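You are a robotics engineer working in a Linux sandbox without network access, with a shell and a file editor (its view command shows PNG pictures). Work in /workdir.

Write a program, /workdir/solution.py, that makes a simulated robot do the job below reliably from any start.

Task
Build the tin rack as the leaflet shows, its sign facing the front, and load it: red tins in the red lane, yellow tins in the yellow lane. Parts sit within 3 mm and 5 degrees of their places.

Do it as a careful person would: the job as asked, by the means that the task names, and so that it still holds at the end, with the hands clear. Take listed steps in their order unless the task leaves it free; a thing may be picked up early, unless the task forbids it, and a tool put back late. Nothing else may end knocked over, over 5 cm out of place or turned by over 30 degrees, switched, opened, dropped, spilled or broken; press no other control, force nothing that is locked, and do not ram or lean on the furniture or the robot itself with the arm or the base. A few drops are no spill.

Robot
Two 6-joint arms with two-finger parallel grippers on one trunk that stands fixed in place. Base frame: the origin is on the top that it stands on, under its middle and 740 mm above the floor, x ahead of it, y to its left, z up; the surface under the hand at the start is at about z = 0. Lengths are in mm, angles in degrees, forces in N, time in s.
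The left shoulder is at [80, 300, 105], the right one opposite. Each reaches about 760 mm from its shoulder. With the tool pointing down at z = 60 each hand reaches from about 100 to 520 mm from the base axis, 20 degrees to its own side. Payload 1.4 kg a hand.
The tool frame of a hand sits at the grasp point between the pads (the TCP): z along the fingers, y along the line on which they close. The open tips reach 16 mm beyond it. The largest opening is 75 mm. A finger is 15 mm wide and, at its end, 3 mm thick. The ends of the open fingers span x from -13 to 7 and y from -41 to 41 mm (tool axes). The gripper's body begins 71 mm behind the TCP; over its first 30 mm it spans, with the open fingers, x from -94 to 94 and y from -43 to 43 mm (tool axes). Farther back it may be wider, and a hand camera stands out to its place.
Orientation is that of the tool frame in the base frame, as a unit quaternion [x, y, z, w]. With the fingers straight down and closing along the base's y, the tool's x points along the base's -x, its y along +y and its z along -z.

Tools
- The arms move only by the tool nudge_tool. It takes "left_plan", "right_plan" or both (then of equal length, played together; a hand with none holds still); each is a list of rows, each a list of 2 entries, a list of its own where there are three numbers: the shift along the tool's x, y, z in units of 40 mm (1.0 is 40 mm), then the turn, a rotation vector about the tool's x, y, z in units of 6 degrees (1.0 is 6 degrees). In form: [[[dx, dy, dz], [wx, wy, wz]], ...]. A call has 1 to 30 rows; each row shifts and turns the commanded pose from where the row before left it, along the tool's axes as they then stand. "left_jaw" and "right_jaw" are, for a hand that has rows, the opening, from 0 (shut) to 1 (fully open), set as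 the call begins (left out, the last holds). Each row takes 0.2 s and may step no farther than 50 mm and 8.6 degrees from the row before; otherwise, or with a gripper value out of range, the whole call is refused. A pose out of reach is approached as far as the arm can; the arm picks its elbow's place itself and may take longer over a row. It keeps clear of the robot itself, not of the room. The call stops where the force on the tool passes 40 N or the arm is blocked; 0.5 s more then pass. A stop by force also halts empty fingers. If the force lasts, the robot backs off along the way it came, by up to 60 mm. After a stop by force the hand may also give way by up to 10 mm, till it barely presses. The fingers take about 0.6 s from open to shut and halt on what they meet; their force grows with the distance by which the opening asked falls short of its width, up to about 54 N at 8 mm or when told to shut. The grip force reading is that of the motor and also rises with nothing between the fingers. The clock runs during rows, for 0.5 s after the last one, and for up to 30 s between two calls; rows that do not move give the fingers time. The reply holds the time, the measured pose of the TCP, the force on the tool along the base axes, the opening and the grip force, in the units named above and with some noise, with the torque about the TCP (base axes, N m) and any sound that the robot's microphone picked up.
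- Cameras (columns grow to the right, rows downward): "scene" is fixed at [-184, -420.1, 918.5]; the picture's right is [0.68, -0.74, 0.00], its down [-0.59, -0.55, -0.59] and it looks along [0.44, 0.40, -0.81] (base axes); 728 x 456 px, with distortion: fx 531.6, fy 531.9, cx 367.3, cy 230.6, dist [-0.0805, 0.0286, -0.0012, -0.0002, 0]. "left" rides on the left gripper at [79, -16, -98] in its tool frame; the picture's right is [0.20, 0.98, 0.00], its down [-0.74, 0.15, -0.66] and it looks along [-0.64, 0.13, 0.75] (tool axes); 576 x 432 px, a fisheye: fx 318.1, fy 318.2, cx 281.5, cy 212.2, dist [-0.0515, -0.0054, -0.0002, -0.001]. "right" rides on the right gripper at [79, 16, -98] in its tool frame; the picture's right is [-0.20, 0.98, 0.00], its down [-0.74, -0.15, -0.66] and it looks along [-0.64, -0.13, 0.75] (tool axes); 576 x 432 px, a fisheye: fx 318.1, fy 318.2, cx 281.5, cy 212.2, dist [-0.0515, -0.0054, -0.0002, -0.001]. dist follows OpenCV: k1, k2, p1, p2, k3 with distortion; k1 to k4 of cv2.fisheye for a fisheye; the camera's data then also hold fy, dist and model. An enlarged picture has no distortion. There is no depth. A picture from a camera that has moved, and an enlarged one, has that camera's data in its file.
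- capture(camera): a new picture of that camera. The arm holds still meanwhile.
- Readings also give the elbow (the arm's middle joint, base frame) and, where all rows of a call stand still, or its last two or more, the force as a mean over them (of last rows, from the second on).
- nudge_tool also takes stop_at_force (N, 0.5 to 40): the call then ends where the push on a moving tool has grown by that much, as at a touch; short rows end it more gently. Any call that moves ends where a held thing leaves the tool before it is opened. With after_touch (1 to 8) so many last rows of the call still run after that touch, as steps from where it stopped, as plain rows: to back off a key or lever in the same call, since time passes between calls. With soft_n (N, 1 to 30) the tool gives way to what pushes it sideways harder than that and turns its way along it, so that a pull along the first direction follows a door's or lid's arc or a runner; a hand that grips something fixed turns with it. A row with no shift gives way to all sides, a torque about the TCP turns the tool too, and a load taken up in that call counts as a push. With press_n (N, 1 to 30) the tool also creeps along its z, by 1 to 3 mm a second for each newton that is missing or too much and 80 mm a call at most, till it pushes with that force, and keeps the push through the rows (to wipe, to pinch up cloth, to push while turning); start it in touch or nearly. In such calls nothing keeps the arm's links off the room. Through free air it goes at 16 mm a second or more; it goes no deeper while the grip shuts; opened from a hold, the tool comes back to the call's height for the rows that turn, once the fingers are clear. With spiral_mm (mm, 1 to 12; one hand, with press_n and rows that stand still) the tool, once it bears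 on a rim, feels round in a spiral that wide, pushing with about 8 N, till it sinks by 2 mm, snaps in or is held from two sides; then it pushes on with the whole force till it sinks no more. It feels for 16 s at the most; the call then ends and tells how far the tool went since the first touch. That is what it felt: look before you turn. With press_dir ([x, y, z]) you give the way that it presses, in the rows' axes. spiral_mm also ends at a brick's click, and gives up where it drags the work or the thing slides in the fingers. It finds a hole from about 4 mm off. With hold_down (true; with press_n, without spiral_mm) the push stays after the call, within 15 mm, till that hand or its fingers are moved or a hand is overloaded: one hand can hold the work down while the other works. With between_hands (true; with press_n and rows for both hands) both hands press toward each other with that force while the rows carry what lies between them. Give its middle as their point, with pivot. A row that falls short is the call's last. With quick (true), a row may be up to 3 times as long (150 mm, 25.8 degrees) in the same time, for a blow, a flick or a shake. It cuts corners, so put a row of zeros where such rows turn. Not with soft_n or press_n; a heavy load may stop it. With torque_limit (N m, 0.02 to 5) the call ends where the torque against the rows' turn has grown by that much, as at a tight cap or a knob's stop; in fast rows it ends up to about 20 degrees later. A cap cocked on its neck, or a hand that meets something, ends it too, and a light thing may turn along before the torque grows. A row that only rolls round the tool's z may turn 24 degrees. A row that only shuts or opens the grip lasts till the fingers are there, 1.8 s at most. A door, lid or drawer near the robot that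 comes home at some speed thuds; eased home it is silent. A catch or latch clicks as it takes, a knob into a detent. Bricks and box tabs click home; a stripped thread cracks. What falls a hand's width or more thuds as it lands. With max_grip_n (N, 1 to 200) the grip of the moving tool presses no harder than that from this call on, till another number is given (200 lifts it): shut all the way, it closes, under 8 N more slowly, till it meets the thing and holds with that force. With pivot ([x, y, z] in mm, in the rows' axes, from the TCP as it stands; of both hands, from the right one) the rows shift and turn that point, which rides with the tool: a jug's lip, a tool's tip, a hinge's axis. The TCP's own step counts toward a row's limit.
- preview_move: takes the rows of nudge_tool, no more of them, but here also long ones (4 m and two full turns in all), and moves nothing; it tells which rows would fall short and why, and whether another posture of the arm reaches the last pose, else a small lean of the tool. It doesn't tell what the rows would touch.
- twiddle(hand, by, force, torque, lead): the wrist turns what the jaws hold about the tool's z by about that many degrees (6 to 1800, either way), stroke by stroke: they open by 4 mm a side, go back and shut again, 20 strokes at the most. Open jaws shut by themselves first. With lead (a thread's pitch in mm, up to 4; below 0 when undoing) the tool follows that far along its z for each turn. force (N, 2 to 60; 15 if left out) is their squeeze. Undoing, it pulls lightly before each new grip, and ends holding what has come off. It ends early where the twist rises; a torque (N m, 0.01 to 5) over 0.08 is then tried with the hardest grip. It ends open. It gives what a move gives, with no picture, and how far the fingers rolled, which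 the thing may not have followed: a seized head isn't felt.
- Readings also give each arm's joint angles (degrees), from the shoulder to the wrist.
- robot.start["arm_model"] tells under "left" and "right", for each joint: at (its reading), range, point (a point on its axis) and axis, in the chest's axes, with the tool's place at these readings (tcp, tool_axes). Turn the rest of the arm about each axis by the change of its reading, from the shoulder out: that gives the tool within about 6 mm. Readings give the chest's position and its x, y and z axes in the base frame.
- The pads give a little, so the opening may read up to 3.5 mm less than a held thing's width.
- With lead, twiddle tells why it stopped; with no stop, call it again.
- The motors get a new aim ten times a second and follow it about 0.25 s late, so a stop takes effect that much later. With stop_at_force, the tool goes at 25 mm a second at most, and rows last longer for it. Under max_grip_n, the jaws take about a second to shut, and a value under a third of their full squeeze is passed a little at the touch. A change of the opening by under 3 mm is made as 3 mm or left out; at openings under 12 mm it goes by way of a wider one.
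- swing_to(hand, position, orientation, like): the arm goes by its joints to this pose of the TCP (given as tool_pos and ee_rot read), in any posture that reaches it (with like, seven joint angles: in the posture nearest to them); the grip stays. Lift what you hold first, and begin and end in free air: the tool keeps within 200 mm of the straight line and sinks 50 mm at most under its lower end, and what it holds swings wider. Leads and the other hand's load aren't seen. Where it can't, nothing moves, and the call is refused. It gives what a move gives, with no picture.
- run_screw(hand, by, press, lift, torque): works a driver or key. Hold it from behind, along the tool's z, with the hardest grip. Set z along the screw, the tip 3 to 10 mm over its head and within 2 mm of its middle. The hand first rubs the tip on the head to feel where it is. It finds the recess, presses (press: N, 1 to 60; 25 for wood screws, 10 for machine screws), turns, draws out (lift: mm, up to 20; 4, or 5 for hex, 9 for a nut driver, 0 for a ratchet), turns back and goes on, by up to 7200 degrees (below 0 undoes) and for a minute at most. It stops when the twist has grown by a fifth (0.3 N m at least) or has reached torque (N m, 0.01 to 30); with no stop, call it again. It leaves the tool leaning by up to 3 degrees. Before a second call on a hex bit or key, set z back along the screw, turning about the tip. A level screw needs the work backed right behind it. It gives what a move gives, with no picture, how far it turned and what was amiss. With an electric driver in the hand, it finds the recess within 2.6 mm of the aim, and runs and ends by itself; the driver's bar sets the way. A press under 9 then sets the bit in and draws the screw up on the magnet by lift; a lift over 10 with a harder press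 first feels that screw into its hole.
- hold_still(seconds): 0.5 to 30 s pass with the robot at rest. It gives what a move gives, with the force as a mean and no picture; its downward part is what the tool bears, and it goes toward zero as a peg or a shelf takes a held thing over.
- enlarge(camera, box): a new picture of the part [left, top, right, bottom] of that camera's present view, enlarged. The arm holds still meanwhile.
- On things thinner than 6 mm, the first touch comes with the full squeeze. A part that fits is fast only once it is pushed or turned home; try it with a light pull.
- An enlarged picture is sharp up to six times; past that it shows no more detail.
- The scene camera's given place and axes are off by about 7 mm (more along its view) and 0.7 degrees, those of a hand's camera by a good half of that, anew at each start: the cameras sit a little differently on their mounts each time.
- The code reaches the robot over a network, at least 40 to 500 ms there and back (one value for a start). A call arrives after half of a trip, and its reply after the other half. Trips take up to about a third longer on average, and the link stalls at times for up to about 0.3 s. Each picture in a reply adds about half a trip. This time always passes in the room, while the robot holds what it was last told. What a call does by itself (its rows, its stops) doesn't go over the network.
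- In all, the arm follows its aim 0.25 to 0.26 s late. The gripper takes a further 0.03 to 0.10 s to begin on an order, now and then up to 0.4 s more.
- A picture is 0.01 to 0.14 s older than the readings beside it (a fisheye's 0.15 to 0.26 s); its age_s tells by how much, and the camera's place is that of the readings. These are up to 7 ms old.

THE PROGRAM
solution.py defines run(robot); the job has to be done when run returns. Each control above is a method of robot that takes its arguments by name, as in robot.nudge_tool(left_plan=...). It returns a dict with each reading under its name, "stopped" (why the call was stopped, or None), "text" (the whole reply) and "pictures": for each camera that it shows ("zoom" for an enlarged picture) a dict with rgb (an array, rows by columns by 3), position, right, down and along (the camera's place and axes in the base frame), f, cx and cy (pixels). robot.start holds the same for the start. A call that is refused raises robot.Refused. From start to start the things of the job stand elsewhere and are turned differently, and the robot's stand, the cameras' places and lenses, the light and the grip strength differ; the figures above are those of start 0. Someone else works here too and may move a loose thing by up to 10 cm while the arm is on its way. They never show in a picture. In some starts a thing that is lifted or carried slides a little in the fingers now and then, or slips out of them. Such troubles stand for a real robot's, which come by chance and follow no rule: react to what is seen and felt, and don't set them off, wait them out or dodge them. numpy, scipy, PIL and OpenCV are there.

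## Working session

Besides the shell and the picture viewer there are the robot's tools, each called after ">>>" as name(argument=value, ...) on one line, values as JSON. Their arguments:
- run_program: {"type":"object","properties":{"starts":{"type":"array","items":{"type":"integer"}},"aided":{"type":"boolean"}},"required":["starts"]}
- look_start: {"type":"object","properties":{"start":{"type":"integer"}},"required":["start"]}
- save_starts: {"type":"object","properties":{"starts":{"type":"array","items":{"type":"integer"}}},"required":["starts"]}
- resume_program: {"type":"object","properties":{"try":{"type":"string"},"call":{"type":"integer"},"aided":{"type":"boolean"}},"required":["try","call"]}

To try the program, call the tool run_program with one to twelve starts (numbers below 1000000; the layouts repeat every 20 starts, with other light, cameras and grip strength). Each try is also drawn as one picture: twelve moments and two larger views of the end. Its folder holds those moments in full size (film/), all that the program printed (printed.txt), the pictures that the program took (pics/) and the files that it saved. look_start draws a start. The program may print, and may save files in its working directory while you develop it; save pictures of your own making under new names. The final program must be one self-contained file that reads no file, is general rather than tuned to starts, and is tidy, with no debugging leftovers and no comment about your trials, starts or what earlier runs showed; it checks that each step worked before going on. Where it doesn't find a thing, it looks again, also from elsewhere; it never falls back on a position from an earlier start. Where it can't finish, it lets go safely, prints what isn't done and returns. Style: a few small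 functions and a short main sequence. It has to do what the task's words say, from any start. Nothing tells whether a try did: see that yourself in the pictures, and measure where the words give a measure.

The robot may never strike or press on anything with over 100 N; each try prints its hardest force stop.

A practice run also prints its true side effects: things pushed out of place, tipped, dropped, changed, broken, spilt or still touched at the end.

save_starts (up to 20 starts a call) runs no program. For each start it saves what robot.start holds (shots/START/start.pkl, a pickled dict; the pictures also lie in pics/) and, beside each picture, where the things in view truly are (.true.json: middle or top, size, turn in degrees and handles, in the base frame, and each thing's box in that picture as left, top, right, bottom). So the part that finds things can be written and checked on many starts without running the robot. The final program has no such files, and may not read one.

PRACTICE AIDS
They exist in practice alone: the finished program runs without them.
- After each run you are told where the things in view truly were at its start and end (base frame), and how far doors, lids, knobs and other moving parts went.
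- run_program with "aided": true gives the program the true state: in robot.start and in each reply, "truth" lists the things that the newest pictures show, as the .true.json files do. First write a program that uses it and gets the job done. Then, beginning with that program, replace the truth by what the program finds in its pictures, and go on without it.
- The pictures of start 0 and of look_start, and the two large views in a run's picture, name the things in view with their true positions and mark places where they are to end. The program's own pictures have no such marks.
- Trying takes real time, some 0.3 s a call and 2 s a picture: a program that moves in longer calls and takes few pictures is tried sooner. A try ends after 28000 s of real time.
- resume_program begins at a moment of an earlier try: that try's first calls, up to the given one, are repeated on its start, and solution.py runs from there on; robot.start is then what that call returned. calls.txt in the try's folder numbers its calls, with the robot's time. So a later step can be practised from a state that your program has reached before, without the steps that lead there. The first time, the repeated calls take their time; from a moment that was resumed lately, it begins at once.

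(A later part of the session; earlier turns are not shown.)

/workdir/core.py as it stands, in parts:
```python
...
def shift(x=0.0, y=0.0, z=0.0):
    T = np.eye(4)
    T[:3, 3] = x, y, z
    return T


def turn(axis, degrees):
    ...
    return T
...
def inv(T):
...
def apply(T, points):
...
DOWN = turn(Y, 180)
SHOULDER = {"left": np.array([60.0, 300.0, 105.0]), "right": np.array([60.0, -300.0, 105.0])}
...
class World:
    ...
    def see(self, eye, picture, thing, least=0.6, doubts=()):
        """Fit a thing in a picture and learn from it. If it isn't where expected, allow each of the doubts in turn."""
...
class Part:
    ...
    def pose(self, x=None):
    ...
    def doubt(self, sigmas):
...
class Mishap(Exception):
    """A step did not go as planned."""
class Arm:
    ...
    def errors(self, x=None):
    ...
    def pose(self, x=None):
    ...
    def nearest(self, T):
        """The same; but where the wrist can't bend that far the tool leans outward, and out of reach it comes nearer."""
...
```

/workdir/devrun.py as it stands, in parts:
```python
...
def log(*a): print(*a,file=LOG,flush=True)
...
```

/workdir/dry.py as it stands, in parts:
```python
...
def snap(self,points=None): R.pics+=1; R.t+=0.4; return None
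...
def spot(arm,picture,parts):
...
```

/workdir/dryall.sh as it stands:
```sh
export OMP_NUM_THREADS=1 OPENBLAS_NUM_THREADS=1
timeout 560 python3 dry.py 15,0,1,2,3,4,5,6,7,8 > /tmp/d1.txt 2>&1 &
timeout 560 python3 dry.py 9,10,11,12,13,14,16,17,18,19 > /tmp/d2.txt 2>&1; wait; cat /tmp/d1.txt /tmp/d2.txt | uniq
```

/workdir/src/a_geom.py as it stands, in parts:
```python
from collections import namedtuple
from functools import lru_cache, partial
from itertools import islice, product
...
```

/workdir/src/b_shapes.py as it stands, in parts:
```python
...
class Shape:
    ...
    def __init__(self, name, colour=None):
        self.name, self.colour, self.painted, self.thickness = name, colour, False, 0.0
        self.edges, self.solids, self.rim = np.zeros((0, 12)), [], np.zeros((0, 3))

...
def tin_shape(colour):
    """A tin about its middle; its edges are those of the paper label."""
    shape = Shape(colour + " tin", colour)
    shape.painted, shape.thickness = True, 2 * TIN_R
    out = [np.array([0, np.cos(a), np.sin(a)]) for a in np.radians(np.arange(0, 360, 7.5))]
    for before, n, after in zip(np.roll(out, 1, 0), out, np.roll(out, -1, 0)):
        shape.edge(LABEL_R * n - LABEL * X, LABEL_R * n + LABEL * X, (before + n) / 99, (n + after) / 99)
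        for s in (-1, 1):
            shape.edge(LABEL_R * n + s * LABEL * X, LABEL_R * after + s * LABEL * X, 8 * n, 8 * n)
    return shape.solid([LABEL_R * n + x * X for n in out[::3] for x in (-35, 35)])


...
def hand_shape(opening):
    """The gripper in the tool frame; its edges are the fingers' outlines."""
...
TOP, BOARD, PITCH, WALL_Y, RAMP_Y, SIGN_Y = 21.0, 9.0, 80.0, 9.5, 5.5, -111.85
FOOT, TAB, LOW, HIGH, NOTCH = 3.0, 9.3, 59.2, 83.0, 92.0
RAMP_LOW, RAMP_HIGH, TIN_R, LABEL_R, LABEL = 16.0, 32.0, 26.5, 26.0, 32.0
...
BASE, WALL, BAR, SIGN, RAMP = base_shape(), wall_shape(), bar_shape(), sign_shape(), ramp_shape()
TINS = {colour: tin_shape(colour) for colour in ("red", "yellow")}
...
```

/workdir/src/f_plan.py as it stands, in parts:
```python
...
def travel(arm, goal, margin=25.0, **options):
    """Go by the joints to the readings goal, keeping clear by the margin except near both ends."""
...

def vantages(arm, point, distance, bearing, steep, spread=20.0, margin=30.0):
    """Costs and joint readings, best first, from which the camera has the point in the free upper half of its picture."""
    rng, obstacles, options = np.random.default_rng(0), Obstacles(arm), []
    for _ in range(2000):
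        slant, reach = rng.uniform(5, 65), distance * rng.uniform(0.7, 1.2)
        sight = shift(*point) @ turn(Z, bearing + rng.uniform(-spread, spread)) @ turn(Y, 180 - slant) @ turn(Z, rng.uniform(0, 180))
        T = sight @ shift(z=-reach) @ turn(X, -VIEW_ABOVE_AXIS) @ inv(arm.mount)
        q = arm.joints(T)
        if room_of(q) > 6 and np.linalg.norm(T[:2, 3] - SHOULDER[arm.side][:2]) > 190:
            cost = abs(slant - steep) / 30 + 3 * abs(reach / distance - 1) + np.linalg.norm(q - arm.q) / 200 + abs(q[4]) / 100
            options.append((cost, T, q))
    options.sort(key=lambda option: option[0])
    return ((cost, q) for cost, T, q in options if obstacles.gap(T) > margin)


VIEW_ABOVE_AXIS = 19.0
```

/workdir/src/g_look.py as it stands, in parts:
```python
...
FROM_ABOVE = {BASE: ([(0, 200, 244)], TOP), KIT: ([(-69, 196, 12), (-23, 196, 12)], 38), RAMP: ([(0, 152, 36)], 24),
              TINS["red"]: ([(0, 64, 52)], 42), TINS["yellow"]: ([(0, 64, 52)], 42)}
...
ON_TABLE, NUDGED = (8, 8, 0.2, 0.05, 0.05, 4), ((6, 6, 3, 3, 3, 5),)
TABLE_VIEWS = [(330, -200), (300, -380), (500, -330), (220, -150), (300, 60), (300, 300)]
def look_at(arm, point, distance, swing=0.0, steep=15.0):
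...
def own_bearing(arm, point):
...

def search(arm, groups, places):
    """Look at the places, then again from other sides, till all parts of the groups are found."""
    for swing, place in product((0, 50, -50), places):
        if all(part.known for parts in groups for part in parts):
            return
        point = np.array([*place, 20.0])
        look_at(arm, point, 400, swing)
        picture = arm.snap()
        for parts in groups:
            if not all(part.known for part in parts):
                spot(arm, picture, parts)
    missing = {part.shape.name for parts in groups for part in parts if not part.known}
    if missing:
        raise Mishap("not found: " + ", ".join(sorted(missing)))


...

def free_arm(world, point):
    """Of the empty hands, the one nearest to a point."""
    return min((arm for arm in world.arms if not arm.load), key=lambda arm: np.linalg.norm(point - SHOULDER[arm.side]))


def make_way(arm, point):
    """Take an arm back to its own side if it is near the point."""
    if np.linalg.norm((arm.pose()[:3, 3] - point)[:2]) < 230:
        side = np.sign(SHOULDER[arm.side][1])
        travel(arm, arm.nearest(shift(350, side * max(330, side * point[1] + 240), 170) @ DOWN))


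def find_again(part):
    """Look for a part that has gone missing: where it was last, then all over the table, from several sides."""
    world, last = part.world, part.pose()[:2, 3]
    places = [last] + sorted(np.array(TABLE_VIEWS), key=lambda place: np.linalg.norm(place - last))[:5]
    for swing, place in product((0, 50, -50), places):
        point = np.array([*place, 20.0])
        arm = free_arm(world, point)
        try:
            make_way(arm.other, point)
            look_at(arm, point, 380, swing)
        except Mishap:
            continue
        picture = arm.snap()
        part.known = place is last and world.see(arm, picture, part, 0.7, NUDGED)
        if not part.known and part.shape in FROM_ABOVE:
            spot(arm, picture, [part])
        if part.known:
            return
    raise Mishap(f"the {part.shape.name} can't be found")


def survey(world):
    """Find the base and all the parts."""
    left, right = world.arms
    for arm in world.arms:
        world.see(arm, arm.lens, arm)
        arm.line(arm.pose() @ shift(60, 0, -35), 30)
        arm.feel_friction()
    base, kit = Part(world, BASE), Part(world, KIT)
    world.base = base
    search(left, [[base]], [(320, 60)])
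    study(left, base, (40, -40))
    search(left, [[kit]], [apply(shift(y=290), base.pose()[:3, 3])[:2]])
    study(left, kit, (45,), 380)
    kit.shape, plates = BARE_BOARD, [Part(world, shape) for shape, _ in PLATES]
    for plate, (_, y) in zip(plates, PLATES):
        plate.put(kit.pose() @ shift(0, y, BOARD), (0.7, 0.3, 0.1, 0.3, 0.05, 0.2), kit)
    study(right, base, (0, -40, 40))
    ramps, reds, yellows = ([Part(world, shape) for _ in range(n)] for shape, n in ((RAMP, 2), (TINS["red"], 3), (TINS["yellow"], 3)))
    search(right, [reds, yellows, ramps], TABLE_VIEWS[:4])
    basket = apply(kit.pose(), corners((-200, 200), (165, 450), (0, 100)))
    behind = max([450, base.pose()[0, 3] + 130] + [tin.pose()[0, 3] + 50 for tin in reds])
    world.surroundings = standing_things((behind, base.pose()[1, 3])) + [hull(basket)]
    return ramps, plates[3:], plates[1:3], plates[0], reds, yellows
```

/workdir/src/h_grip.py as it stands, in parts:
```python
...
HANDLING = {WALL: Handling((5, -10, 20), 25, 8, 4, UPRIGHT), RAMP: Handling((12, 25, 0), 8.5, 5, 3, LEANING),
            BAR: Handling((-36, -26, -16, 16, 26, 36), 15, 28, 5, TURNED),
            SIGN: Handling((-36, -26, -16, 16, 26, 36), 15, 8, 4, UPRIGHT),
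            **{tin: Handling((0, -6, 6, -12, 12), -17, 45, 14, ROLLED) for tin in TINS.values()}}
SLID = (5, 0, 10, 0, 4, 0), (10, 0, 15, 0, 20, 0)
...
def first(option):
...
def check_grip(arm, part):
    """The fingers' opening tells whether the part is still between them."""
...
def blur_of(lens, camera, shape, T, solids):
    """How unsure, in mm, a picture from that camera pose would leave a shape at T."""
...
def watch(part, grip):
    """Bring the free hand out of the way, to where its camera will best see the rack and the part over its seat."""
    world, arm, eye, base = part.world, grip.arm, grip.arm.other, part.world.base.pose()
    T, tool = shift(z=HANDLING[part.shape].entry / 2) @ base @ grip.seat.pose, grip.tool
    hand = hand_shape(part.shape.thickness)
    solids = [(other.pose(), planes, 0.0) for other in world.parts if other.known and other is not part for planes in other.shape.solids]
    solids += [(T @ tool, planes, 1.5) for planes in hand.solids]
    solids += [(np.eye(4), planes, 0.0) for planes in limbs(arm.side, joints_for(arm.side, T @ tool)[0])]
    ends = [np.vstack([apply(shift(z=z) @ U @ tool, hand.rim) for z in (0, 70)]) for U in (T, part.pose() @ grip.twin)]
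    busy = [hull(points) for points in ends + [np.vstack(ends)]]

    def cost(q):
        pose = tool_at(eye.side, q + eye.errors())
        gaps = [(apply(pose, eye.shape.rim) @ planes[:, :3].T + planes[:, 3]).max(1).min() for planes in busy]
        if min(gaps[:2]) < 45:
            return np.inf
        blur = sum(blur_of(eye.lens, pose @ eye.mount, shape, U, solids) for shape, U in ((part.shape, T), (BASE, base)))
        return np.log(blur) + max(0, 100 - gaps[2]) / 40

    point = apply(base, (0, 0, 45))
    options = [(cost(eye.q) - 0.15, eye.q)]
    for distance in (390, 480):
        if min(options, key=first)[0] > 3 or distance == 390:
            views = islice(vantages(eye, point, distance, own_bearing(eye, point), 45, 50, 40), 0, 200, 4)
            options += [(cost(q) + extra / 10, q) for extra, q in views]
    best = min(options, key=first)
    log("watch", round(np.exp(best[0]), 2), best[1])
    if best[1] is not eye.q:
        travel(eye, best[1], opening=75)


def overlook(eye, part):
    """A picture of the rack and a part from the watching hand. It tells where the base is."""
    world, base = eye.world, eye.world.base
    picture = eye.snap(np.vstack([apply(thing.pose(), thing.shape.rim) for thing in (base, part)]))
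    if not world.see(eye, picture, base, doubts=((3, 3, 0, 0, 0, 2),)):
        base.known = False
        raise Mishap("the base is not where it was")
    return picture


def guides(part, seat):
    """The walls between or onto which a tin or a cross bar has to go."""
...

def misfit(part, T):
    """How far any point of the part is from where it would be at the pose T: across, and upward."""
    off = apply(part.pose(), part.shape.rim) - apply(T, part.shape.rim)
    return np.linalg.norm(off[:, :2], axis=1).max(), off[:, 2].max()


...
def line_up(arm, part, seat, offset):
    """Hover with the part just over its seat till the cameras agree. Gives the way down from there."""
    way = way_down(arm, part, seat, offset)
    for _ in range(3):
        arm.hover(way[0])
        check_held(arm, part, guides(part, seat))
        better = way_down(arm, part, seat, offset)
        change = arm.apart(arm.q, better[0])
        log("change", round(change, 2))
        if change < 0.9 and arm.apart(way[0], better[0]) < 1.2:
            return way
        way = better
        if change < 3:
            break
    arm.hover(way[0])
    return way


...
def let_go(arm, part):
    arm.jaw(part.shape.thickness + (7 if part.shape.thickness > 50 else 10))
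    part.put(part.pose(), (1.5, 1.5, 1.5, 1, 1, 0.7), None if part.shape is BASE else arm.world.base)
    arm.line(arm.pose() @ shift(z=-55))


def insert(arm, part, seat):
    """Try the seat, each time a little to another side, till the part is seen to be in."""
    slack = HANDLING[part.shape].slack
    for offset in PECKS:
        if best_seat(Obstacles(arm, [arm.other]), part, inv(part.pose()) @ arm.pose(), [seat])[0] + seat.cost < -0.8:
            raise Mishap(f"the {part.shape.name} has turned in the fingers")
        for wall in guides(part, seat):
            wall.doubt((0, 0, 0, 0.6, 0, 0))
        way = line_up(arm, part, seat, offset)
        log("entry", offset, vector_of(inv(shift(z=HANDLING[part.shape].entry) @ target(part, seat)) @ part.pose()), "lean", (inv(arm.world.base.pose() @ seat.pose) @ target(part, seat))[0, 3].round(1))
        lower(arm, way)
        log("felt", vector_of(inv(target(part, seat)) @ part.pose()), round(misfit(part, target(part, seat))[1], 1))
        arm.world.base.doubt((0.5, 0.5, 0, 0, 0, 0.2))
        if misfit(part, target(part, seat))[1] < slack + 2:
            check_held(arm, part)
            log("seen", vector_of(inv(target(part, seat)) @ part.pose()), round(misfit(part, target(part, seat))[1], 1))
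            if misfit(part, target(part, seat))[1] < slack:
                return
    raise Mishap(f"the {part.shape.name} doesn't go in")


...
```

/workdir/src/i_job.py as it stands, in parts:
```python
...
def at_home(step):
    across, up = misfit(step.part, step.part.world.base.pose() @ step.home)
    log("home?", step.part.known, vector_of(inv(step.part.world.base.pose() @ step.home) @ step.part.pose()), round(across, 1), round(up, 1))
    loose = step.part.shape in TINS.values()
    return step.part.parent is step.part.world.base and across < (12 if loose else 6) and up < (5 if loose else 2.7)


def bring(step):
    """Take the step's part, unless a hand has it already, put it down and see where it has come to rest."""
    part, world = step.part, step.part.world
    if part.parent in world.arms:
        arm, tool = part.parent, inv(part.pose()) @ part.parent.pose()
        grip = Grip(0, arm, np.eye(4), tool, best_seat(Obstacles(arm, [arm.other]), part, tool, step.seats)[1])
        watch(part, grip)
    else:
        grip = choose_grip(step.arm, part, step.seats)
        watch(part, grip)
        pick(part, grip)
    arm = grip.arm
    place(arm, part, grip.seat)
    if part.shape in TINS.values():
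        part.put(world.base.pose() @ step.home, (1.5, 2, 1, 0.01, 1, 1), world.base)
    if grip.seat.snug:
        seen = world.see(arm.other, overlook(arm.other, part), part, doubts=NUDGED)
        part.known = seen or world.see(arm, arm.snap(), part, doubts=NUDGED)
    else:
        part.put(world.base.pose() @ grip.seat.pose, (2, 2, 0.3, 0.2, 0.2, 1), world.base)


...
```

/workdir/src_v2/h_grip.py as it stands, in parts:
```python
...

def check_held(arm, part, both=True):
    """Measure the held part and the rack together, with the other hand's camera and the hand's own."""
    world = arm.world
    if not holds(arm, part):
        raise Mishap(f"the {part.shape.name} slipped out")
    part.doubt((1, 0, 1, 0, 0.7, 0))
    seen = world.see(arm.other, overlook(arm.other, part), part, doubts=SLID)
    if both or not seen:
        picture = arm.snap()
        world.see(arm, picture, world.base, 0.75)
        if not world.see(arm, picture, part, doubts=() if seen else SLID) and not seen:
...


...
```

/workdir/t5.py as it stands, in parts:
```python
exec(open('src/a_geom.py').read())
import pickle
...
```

View /workdir/v/m0.png

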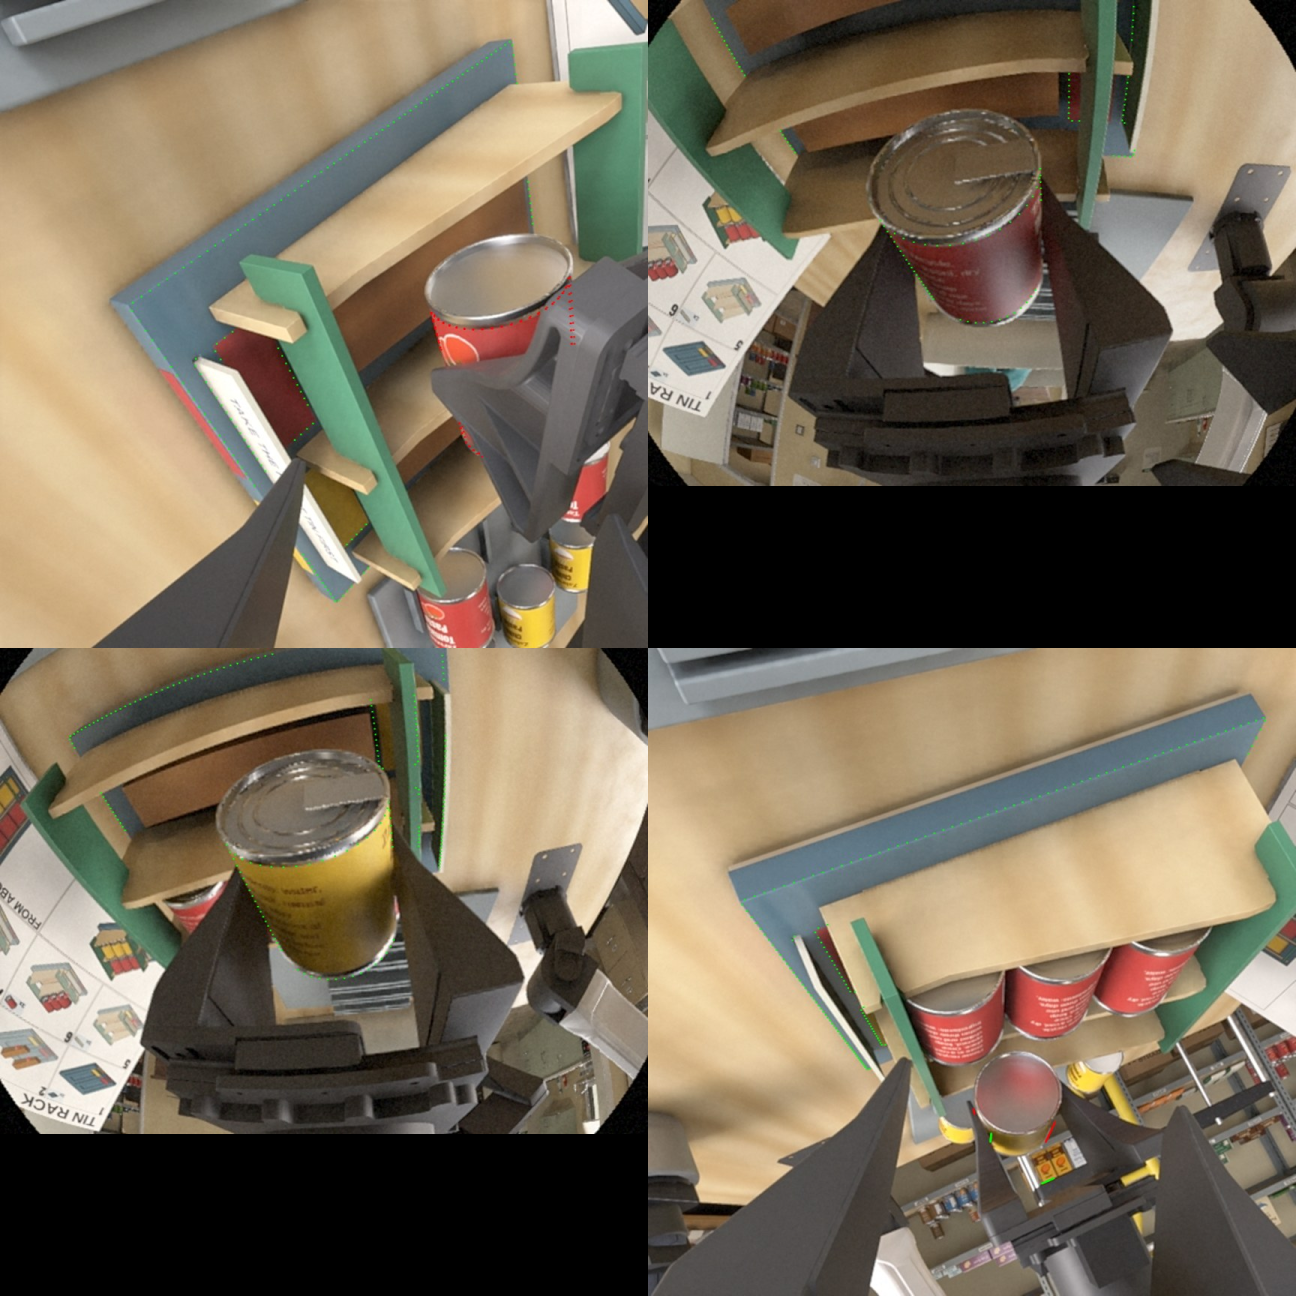

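```bash
cd /workdir; python3 - <<'E'
p='src/f_plan.py'
s=open(p).read()
s=s.replace("def vantages(arm, point, distance, bearing, steep, spread=20.0, margin=30.0):","def vantages(arm, point, distance, bearing, steep, spread=20.0, margin=30.0, aside=0.0):")
s=s.replace("T = sight @ shift(z=-reach) @ turn(X, -VIEW_ABOVE_AXIS) @ inv(arm.mount)","T = sight @ shift(z=-reach) @ turn(Y, rng.uniform(-aside, aside)) @ turn(X, -VIEW_ABOVE_AXIS) @ inv(arm.mount)")
open(p,'w').write(s)

p='src/g_look.py'
s=open(p).read()
a=s.index("def make_way("); b=s.index("def find_again(")
s=s[:a]+'''def make_way(arm, *points):
    """Take an arm out to its own side, if it is near one of the points."""
    side = np.sign(SHOULDER[arm.side][1])
    out = max([300] + [side * point[1] + 230 for point in points])
    if side * arm.pose()[1, 3] < out - 20:
        travel(arm, arm.nearest(shift(340, side * out, 170) @ DOWN))


'''+s[b:]
open(p,'w').write(s)

p='src/h_grip.py'
s=open(p).read()
s=s.replace('''    T, tool = shift(z=HANDLING[part.shape].entry / 2) @ base @ grip.seat.pose, grip.tool
''','''    T, tool = shift(z=HANDLING[part.shape].entry / 2) @ base @ grip.seat.pose, grip.tool
    if part.shape.round:
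        return make_way(eye, T[:3, 3], part.pose()[:3, 3])
''')
s=s.replace('''        if min(gaps[:2]) < 45:
            return np.inf
        blur = sum(blur_of(eye.lens, pose @ eye.mount, shape, U, solids) for shape, U in ((part.shape, T), (BASE, base)))
        return np.log(blur) + max(0, 100 - gaps[2]) / 40
''','''        if min(gaps[:2]) < 25:
            return 99 - min(gaps[:2])
        fingers = [(pose, planes, 1.5) for planes in hand_shape(75).solids]
        blur = sum(blur_of(eye.lens, pose @ eye.mount, shape, U, solids + fingers) for shape, U in ((part.shape, T), (BASE, base)))
        return np.log(blur) + max(0, 100 - gaps[2]) / 40
''')
a=s.index("    options = [(cost(eye.q) - 0.15, eye.q)]"); b=s.index("    best = min(options, key=first)\n    log(\"watch\"")
s=s[:a]+'''    options = [(cost(eye.q) - 0.15, eye.q)]
    for good, distance, aside in ((0.9, 390, 10), (3, 420, 28), (4, 480, 28)):
        if min(options, key=first)[0] > good:
            views = list(vantages(eye, point, distance, own_bearing(eye, point), 45, 55, 40, aside))
            options += [(cost(q) + extra / 10, q) for extra, q in views[::len(views) // 70 + 1]]
'''+s[b:]
a=s.index("def overlook("); b=s.index("def misfit(")
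s=s[:a]+'''def built(world, *shapes):
    return [part for part in world.parts if part.shape in shapes and part.parent is world.base]


def overlook(eye, part, own=False):
    """A picture of the rack and a part, by the hand that handles it or the watching one. It tells where the rack is."""
    world, base = eye.world, eye.world.base
    picture = eye.snap(None if own else np.vstack([apply(thing.pose(), thing.shape.rim) for thing in (base, part)]))
    marks = built(world, WALL, BAR) if part.shape.round else built(world, WALL) if part.shape is BAR else []
    seen = [world.see(eye, picture, base, 0.75) if own else world.see(eye, picture, base, doubts=((3, 3, 0, 0, 0, 2),))]
    seen += [world.see(eye, picture, mark, 0.7) for mark in marks]
    if not any(seen) and own == part.shape.round:
        base.known = False
        raise Mishap("the rack is not where it was")
    return picture


def behold(arm, part, doubts, both=False):
    """Measure a part against the rack: a tin by the arm's own camera, other parts by the other arm's first."""
    seen = False
    for eye in (arm,) if part.shape.round else (arm.other, arm):
        if both or not seen:
            seen = arm.world.see(eye, overlook(eye, part, eye is arm), part, doubts=() if seen else doubts) or seen
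    return seen


def check_held(arm, part, both=False):
    check_grip(arm, part)
    part.doubt((1, 0, 1, 0, 0.7, 0))
    if not behold(arm, part, SLID, both):
        raise Mishap(f"the {part.shape.name} in the hand can't be made out")


def target(part, seat):
    """The seat's pose in the robot's frame; that of a bar or a tin is moved over as far as the walls lean."""
    base = part.world.base.pose()
    tops = [apply(inv(base) @ wall.pose(), (seat.pose[1, 3] - WALL_Y, 0, LOW))[0] for wall in built(part.world, WALL)]
    lean = np.mean(tops) if part.shape is BAR else np.median(tops) if part.shape.round else 0
    return base @ shift(lean) @ seat.pose


'''+s[b:]
s=s.replace("check_held(arm, part, guides(part, seat))","check_held(arm, part, both=True)")
s=s.replace('''        for wall in guides(part, seat):
            wall.doubt((0, 0, 0, 0.6, 0, 0))
''','''        for wall in built(arm.world, WALL):
            wall.doubt((0, 0, 0, 0.4, 0, 0))
''')
s=s.replace("(7 if part.shape.thickness > 50 else 10)","(7 if part.shape.round else 10)")
open(p,'w').write(s)

p='src/b_shapes.py'
s=open(p).read()
s=s.replace("self.name, self.colour, self.painted, self.thickness = name, colour, False, 0.0","self.name, self.colour, self.painted, self.round, self.thickness = name, colour, False, False, 0.0")
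s=s.replace("shape.painted, shape.thickness = True, 2 * TIN_R","shape.painted, shape.round, shape.thickness = True, True, 2 * TIN_R")
open(p,'w').write(s)

p='src/i_job.py'
s=open(p).read()
s=s.replace("    loose = step.part.shape in TINS.values()\n","    loose = step.part.shape.round\n").replace("    if part.shape in TINS.values():\n","    if part.shape.round:\n")
s=s.replace('''        seen = world.see(arm.other, overlook(arm.other, part), part, doubts=NUDGED)
        part.known = seen or world.see(arm, arm.snap(), part, doubts=NUDGED)
''','''        part.known = behold(arm, part, NUDGED)
''')
open(p,'w').write(s)
E
python3 build.py devrun.py; bash dryall.sh
```

```text
15 ok sim 495 calls 208 pics 107 cpu 19
0 ok sim 483 calls 205 pics 106 cpu 19
1 ok sim 488 calls 207 pics 106 cpu 20
2 ok sim 461 calls 194 pics 103 cpu 20
3 ok sim 501 calls 214 pics 108 cpu 25
4 ok sim 498 calls 205 pics 112 cpu 21
5 ok sim 500 calls 213 pics 109 cpu 21
6 ok sim 451 calls 194 pics 103 cpu 20
7 ok sim 580 calls 238 pics 117 cpu 25
8 ok sim 479 calls 204 pics 106 cpu 22
9 ok sim 508 calls 214 pics 109 cpu 21
10 ok sim 493 calls 206 pics 112 cpu 22
11 ok sim 513 calls 215 pics 109 cpu 20
12 ok sim 486 calls 207 pics 106 cpu 25
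13 FAIL Mishap('not found: parts board') <module> > run > survey > search sim 55 calls 19 pics 8 cpu 3
14 ok sim 560 calls 231 pics 119 cpu 25
16 ok sim 460 calls 196 pics 103 cpu 20
17 ok sim 462 calls 196 pics 104 cpu 20
18 ok sim 475 calls 205 pics 107 cpu 22
19 ok sim 494 calls 207 pics 106 cpu 22
```

```bash
cd /workdir; python3 - <<'E'
p='src/g_look.py'
s=open(p).read()
a=s.index("def search("); b=s.index("def free_arm(")
s=s[:a]+'''def views(world, places, arm=None):
    """Pictures of the places from above, then again from other sides, each with the arm that took it."""
    for swing, place in product((0, 50, -50), places):
        point = np.array([*place, 20.0])
        eye = arm or min((one for one in world.arms if not one.load), key=lambda one: np.linalg.norm(point - SHOULDER[one.side]))
        with suppress(Mishap):
            make_way(eye.other, point)
            look_at(eye, point, 400, swing)
            yield eye, eye.snap()


def search(arm, groups, places):
    """Look round till all parts of the groups are found."""
    for _, picture in views(arm.world, places, arm):
        for parts in groups:
            if not all(part.known for part in parts):
                spot(arm, picture, parts)
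        missing = {part.shape.name for parts in groups for part in parts if not part.known}
        if not missing:
            return
    raise Mishap("not all the parts are found")


def study(arm, part, swings, distance=340.0):
    """Look at a part from several sides, which also tells the arm's errors."""
    for swing in swings:
        with suppress(Mishap):
            make_way(arm.other, part.pose()[:3, 3])
            look_at(arm, part.pose()[:3, 3], distance, swing, 28)
            arm.world.see(arm, arm.snap(), part)


'''+s[b:]
a=s.index("def free_arm("); b=s.index("def make_way(")
s=s[:a]+s[b:]
a=s.index("def find_again("); b=s.index("def survey(")
s=s[:a]+'''def find_again(part):
    """Look for a part that has gone missing: where it was last, then all over the table."""
    world, last = part.world, part.pose()[:2, 3]
    places = [last] + sorted(np.array(TABLE_VIEWS), key=lambda place: np.linalg.norm(place - last))[:5]
    for i, (eye, picture) in enumerate(views(world, places)):
        part.known = i == 0 and world.see(eye, picture, part, 0.7, NUDGED)
        if not part.known and part.shape in FROM_ABOVE:
            spot(eye, picture, [part])
        if part.known:
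            return
    raise Mishap(f"the {part.shape.name} can't be found")


'''+s[b:]
s=s.replace("search(left, [[base]], [(320, 60)])","search(left, [[base]], [(320, 60), (330, -10), (330, 130)])")
s=s.replace("search(left, [[kit]], [apply(shift(y=290), base.pose()[:3, 3])[:2]])","search(left, [[kit]], [(x, base.pose()[1, 3] + y) for x, y in ((330, 290), (290, 260), (370, 320))])")
open(p,'w').write(s)
p='src/a_geom.py'
s=open(p).read().replace("from functools","from contextlib import suppress\nfrom functools")
open(p,'w').write(s)
E
python3 build.py devrun.py; export OMP_NUM_THREADS=1; python3 dry.py 13,19
```

```text
13 ok sim 492 calls 207 pics 115 cpu 23
19 ok sim 490 calls 207 pics 106 cpu 20
```

>>> run_program(starts=[35])

```text
start 35: the program ran to its end; ended at 95 s after 65 calls; force stops 0; side effects: none; picture: runs/024_start35/film.png
truly, at the start (base frame, mm): tin rack base middle [295.0, 28.0, 11.0], turned 5.0 degrees; lane wall middle [345.0, 425.0, 51.0], turned -90.0 degrees; lane wall middle [345.0, 379.0, 51.0], turned -90.0 degrees; lane wall middle [345.0, 333.0, 51.0], turned -90.0 degrees; cross bar middle [345.0, 287.0, 27.0], turned 0.0 degrees; cross bar middle [345.0, 241.0, 27.0], turned 0.0 degrees; lane ramp middle [345.0, -338.0, 25.0], turned -90.0 degrees; lane ramp middle [469.0, -447.0, 23.0], turned -30.0 degrees; tomato paste tin middle [257.0, -157.0, 36.0], turned -105.0 degrees; tomato paste tin middle [345.0, -157.0, 36.0], turned -106.0 degrees; tomato paste tin middle [433.0, -157.0, 36.0], turned -106.0 degrees; chilli paste tin middle [257.0, -257.0, 36.0], turned -105.0 degrees; chilli paste tin middle [345.0, -257.0, 36.0], turned -105.0 degrees; chilli paste tin middle [433.0, -257.0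, 36.0], turned -106.0 degrees; rack sign middle [345.0, 195.0, 27.0], turned 0.0 degrees; plywood parts board middle [345.0, 310.0, 15.0], turned -90.0 degrees
truly, at the end (base frame, mm): tin rack base middle [199.0, 41.0, 11.0], turned -38.0 degrees; lane wall middle [351.0, 433.0, 51.0], turned -88.0 degrees; lane wall middle [353.0, 387.0, 51.0], turned -88.0 degrees; lane wall middle [355.0, 341.0, 51.0], turned -88.0 degrees; cross bar middle [357.0, 295.0, 27.0], turned 2.0 degrees; cross bar middle [358.0, 249.0, 27.0], turned 2.0 degrees; lane ramp middle [345.0, -338.0, 25.0], turned -90.0 degrees; lane ramp middle [469.0, -447.0, 23.0], turned -30.0 degrees; tomato paste tin middle [257.0, -158.0, 36.0], turned -180.0 degrees; tomato paste tin middle [345.0, -157.0, 36.0], turned -180.0 degrees; tomato paste tin middle [433.0, -157.0, 36.0], turned -180.0 degrees; chilli paste tin middle [257.0, -258.0, 36.0], turned -180.0 degrees; chilli paste tin middle [345.0, -257.0, 36.0], turned -180.0 degrees; chilli paste tin middle [433.0, -257.0, 36.0], turned -179.0 degrees; rack sign middle [360.0, 204.0, 27.0], turned 2.0 degrees; tin board middle [345.0, -270.0, 9.0], turned -90.0 degrees
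  step 0 call 54 stopped in row 28 (right hand): the held thing left the tool; the commanded pose is now the measured one
  step 0 call 59 the ramp is not where it was
  step 0 call 65 there is no clear way
  step 0 call 65 there is no clear way
STOPPED at step 0
```

```bash
cd /workdir; ls; wc -l src/*
```

```text
build.py
bundle.py
cadfit.py
cal1.pkl
cfg.txt
col.pkl
core.py
corr0.npy
dev.py
devlib.py
devrun.py
dry.py
dryall.sh
exp_cad.py
exp_fric.py
exp_r.py
exp_rep.py
exp_survey.py
exp_wall.py
fit0.py
kin0.py
lg.sh
mont.py
pics
plan_test.py
rect.py
refit.py
runs
shots
solution.py
src
src_v1
src_v2
start0
t1.py
t10.py
t11.py
t12.py
t13.py
t14.py
t2.py
t3.py
t4.py
t5.py
t6.py
t7.py
t8.py
t9.py
v
zoomfit.py
  101 src/a_geom.py
  178 src/b_shapes.py
  196 src/c_vision.py
  104 src/d_world.py
  179 src/e_arm.py
  123 src/f_plan.py
  127 src/g_look.py
  249 src/h_grip.py
  145 src/i_job.py
 1402 total
```

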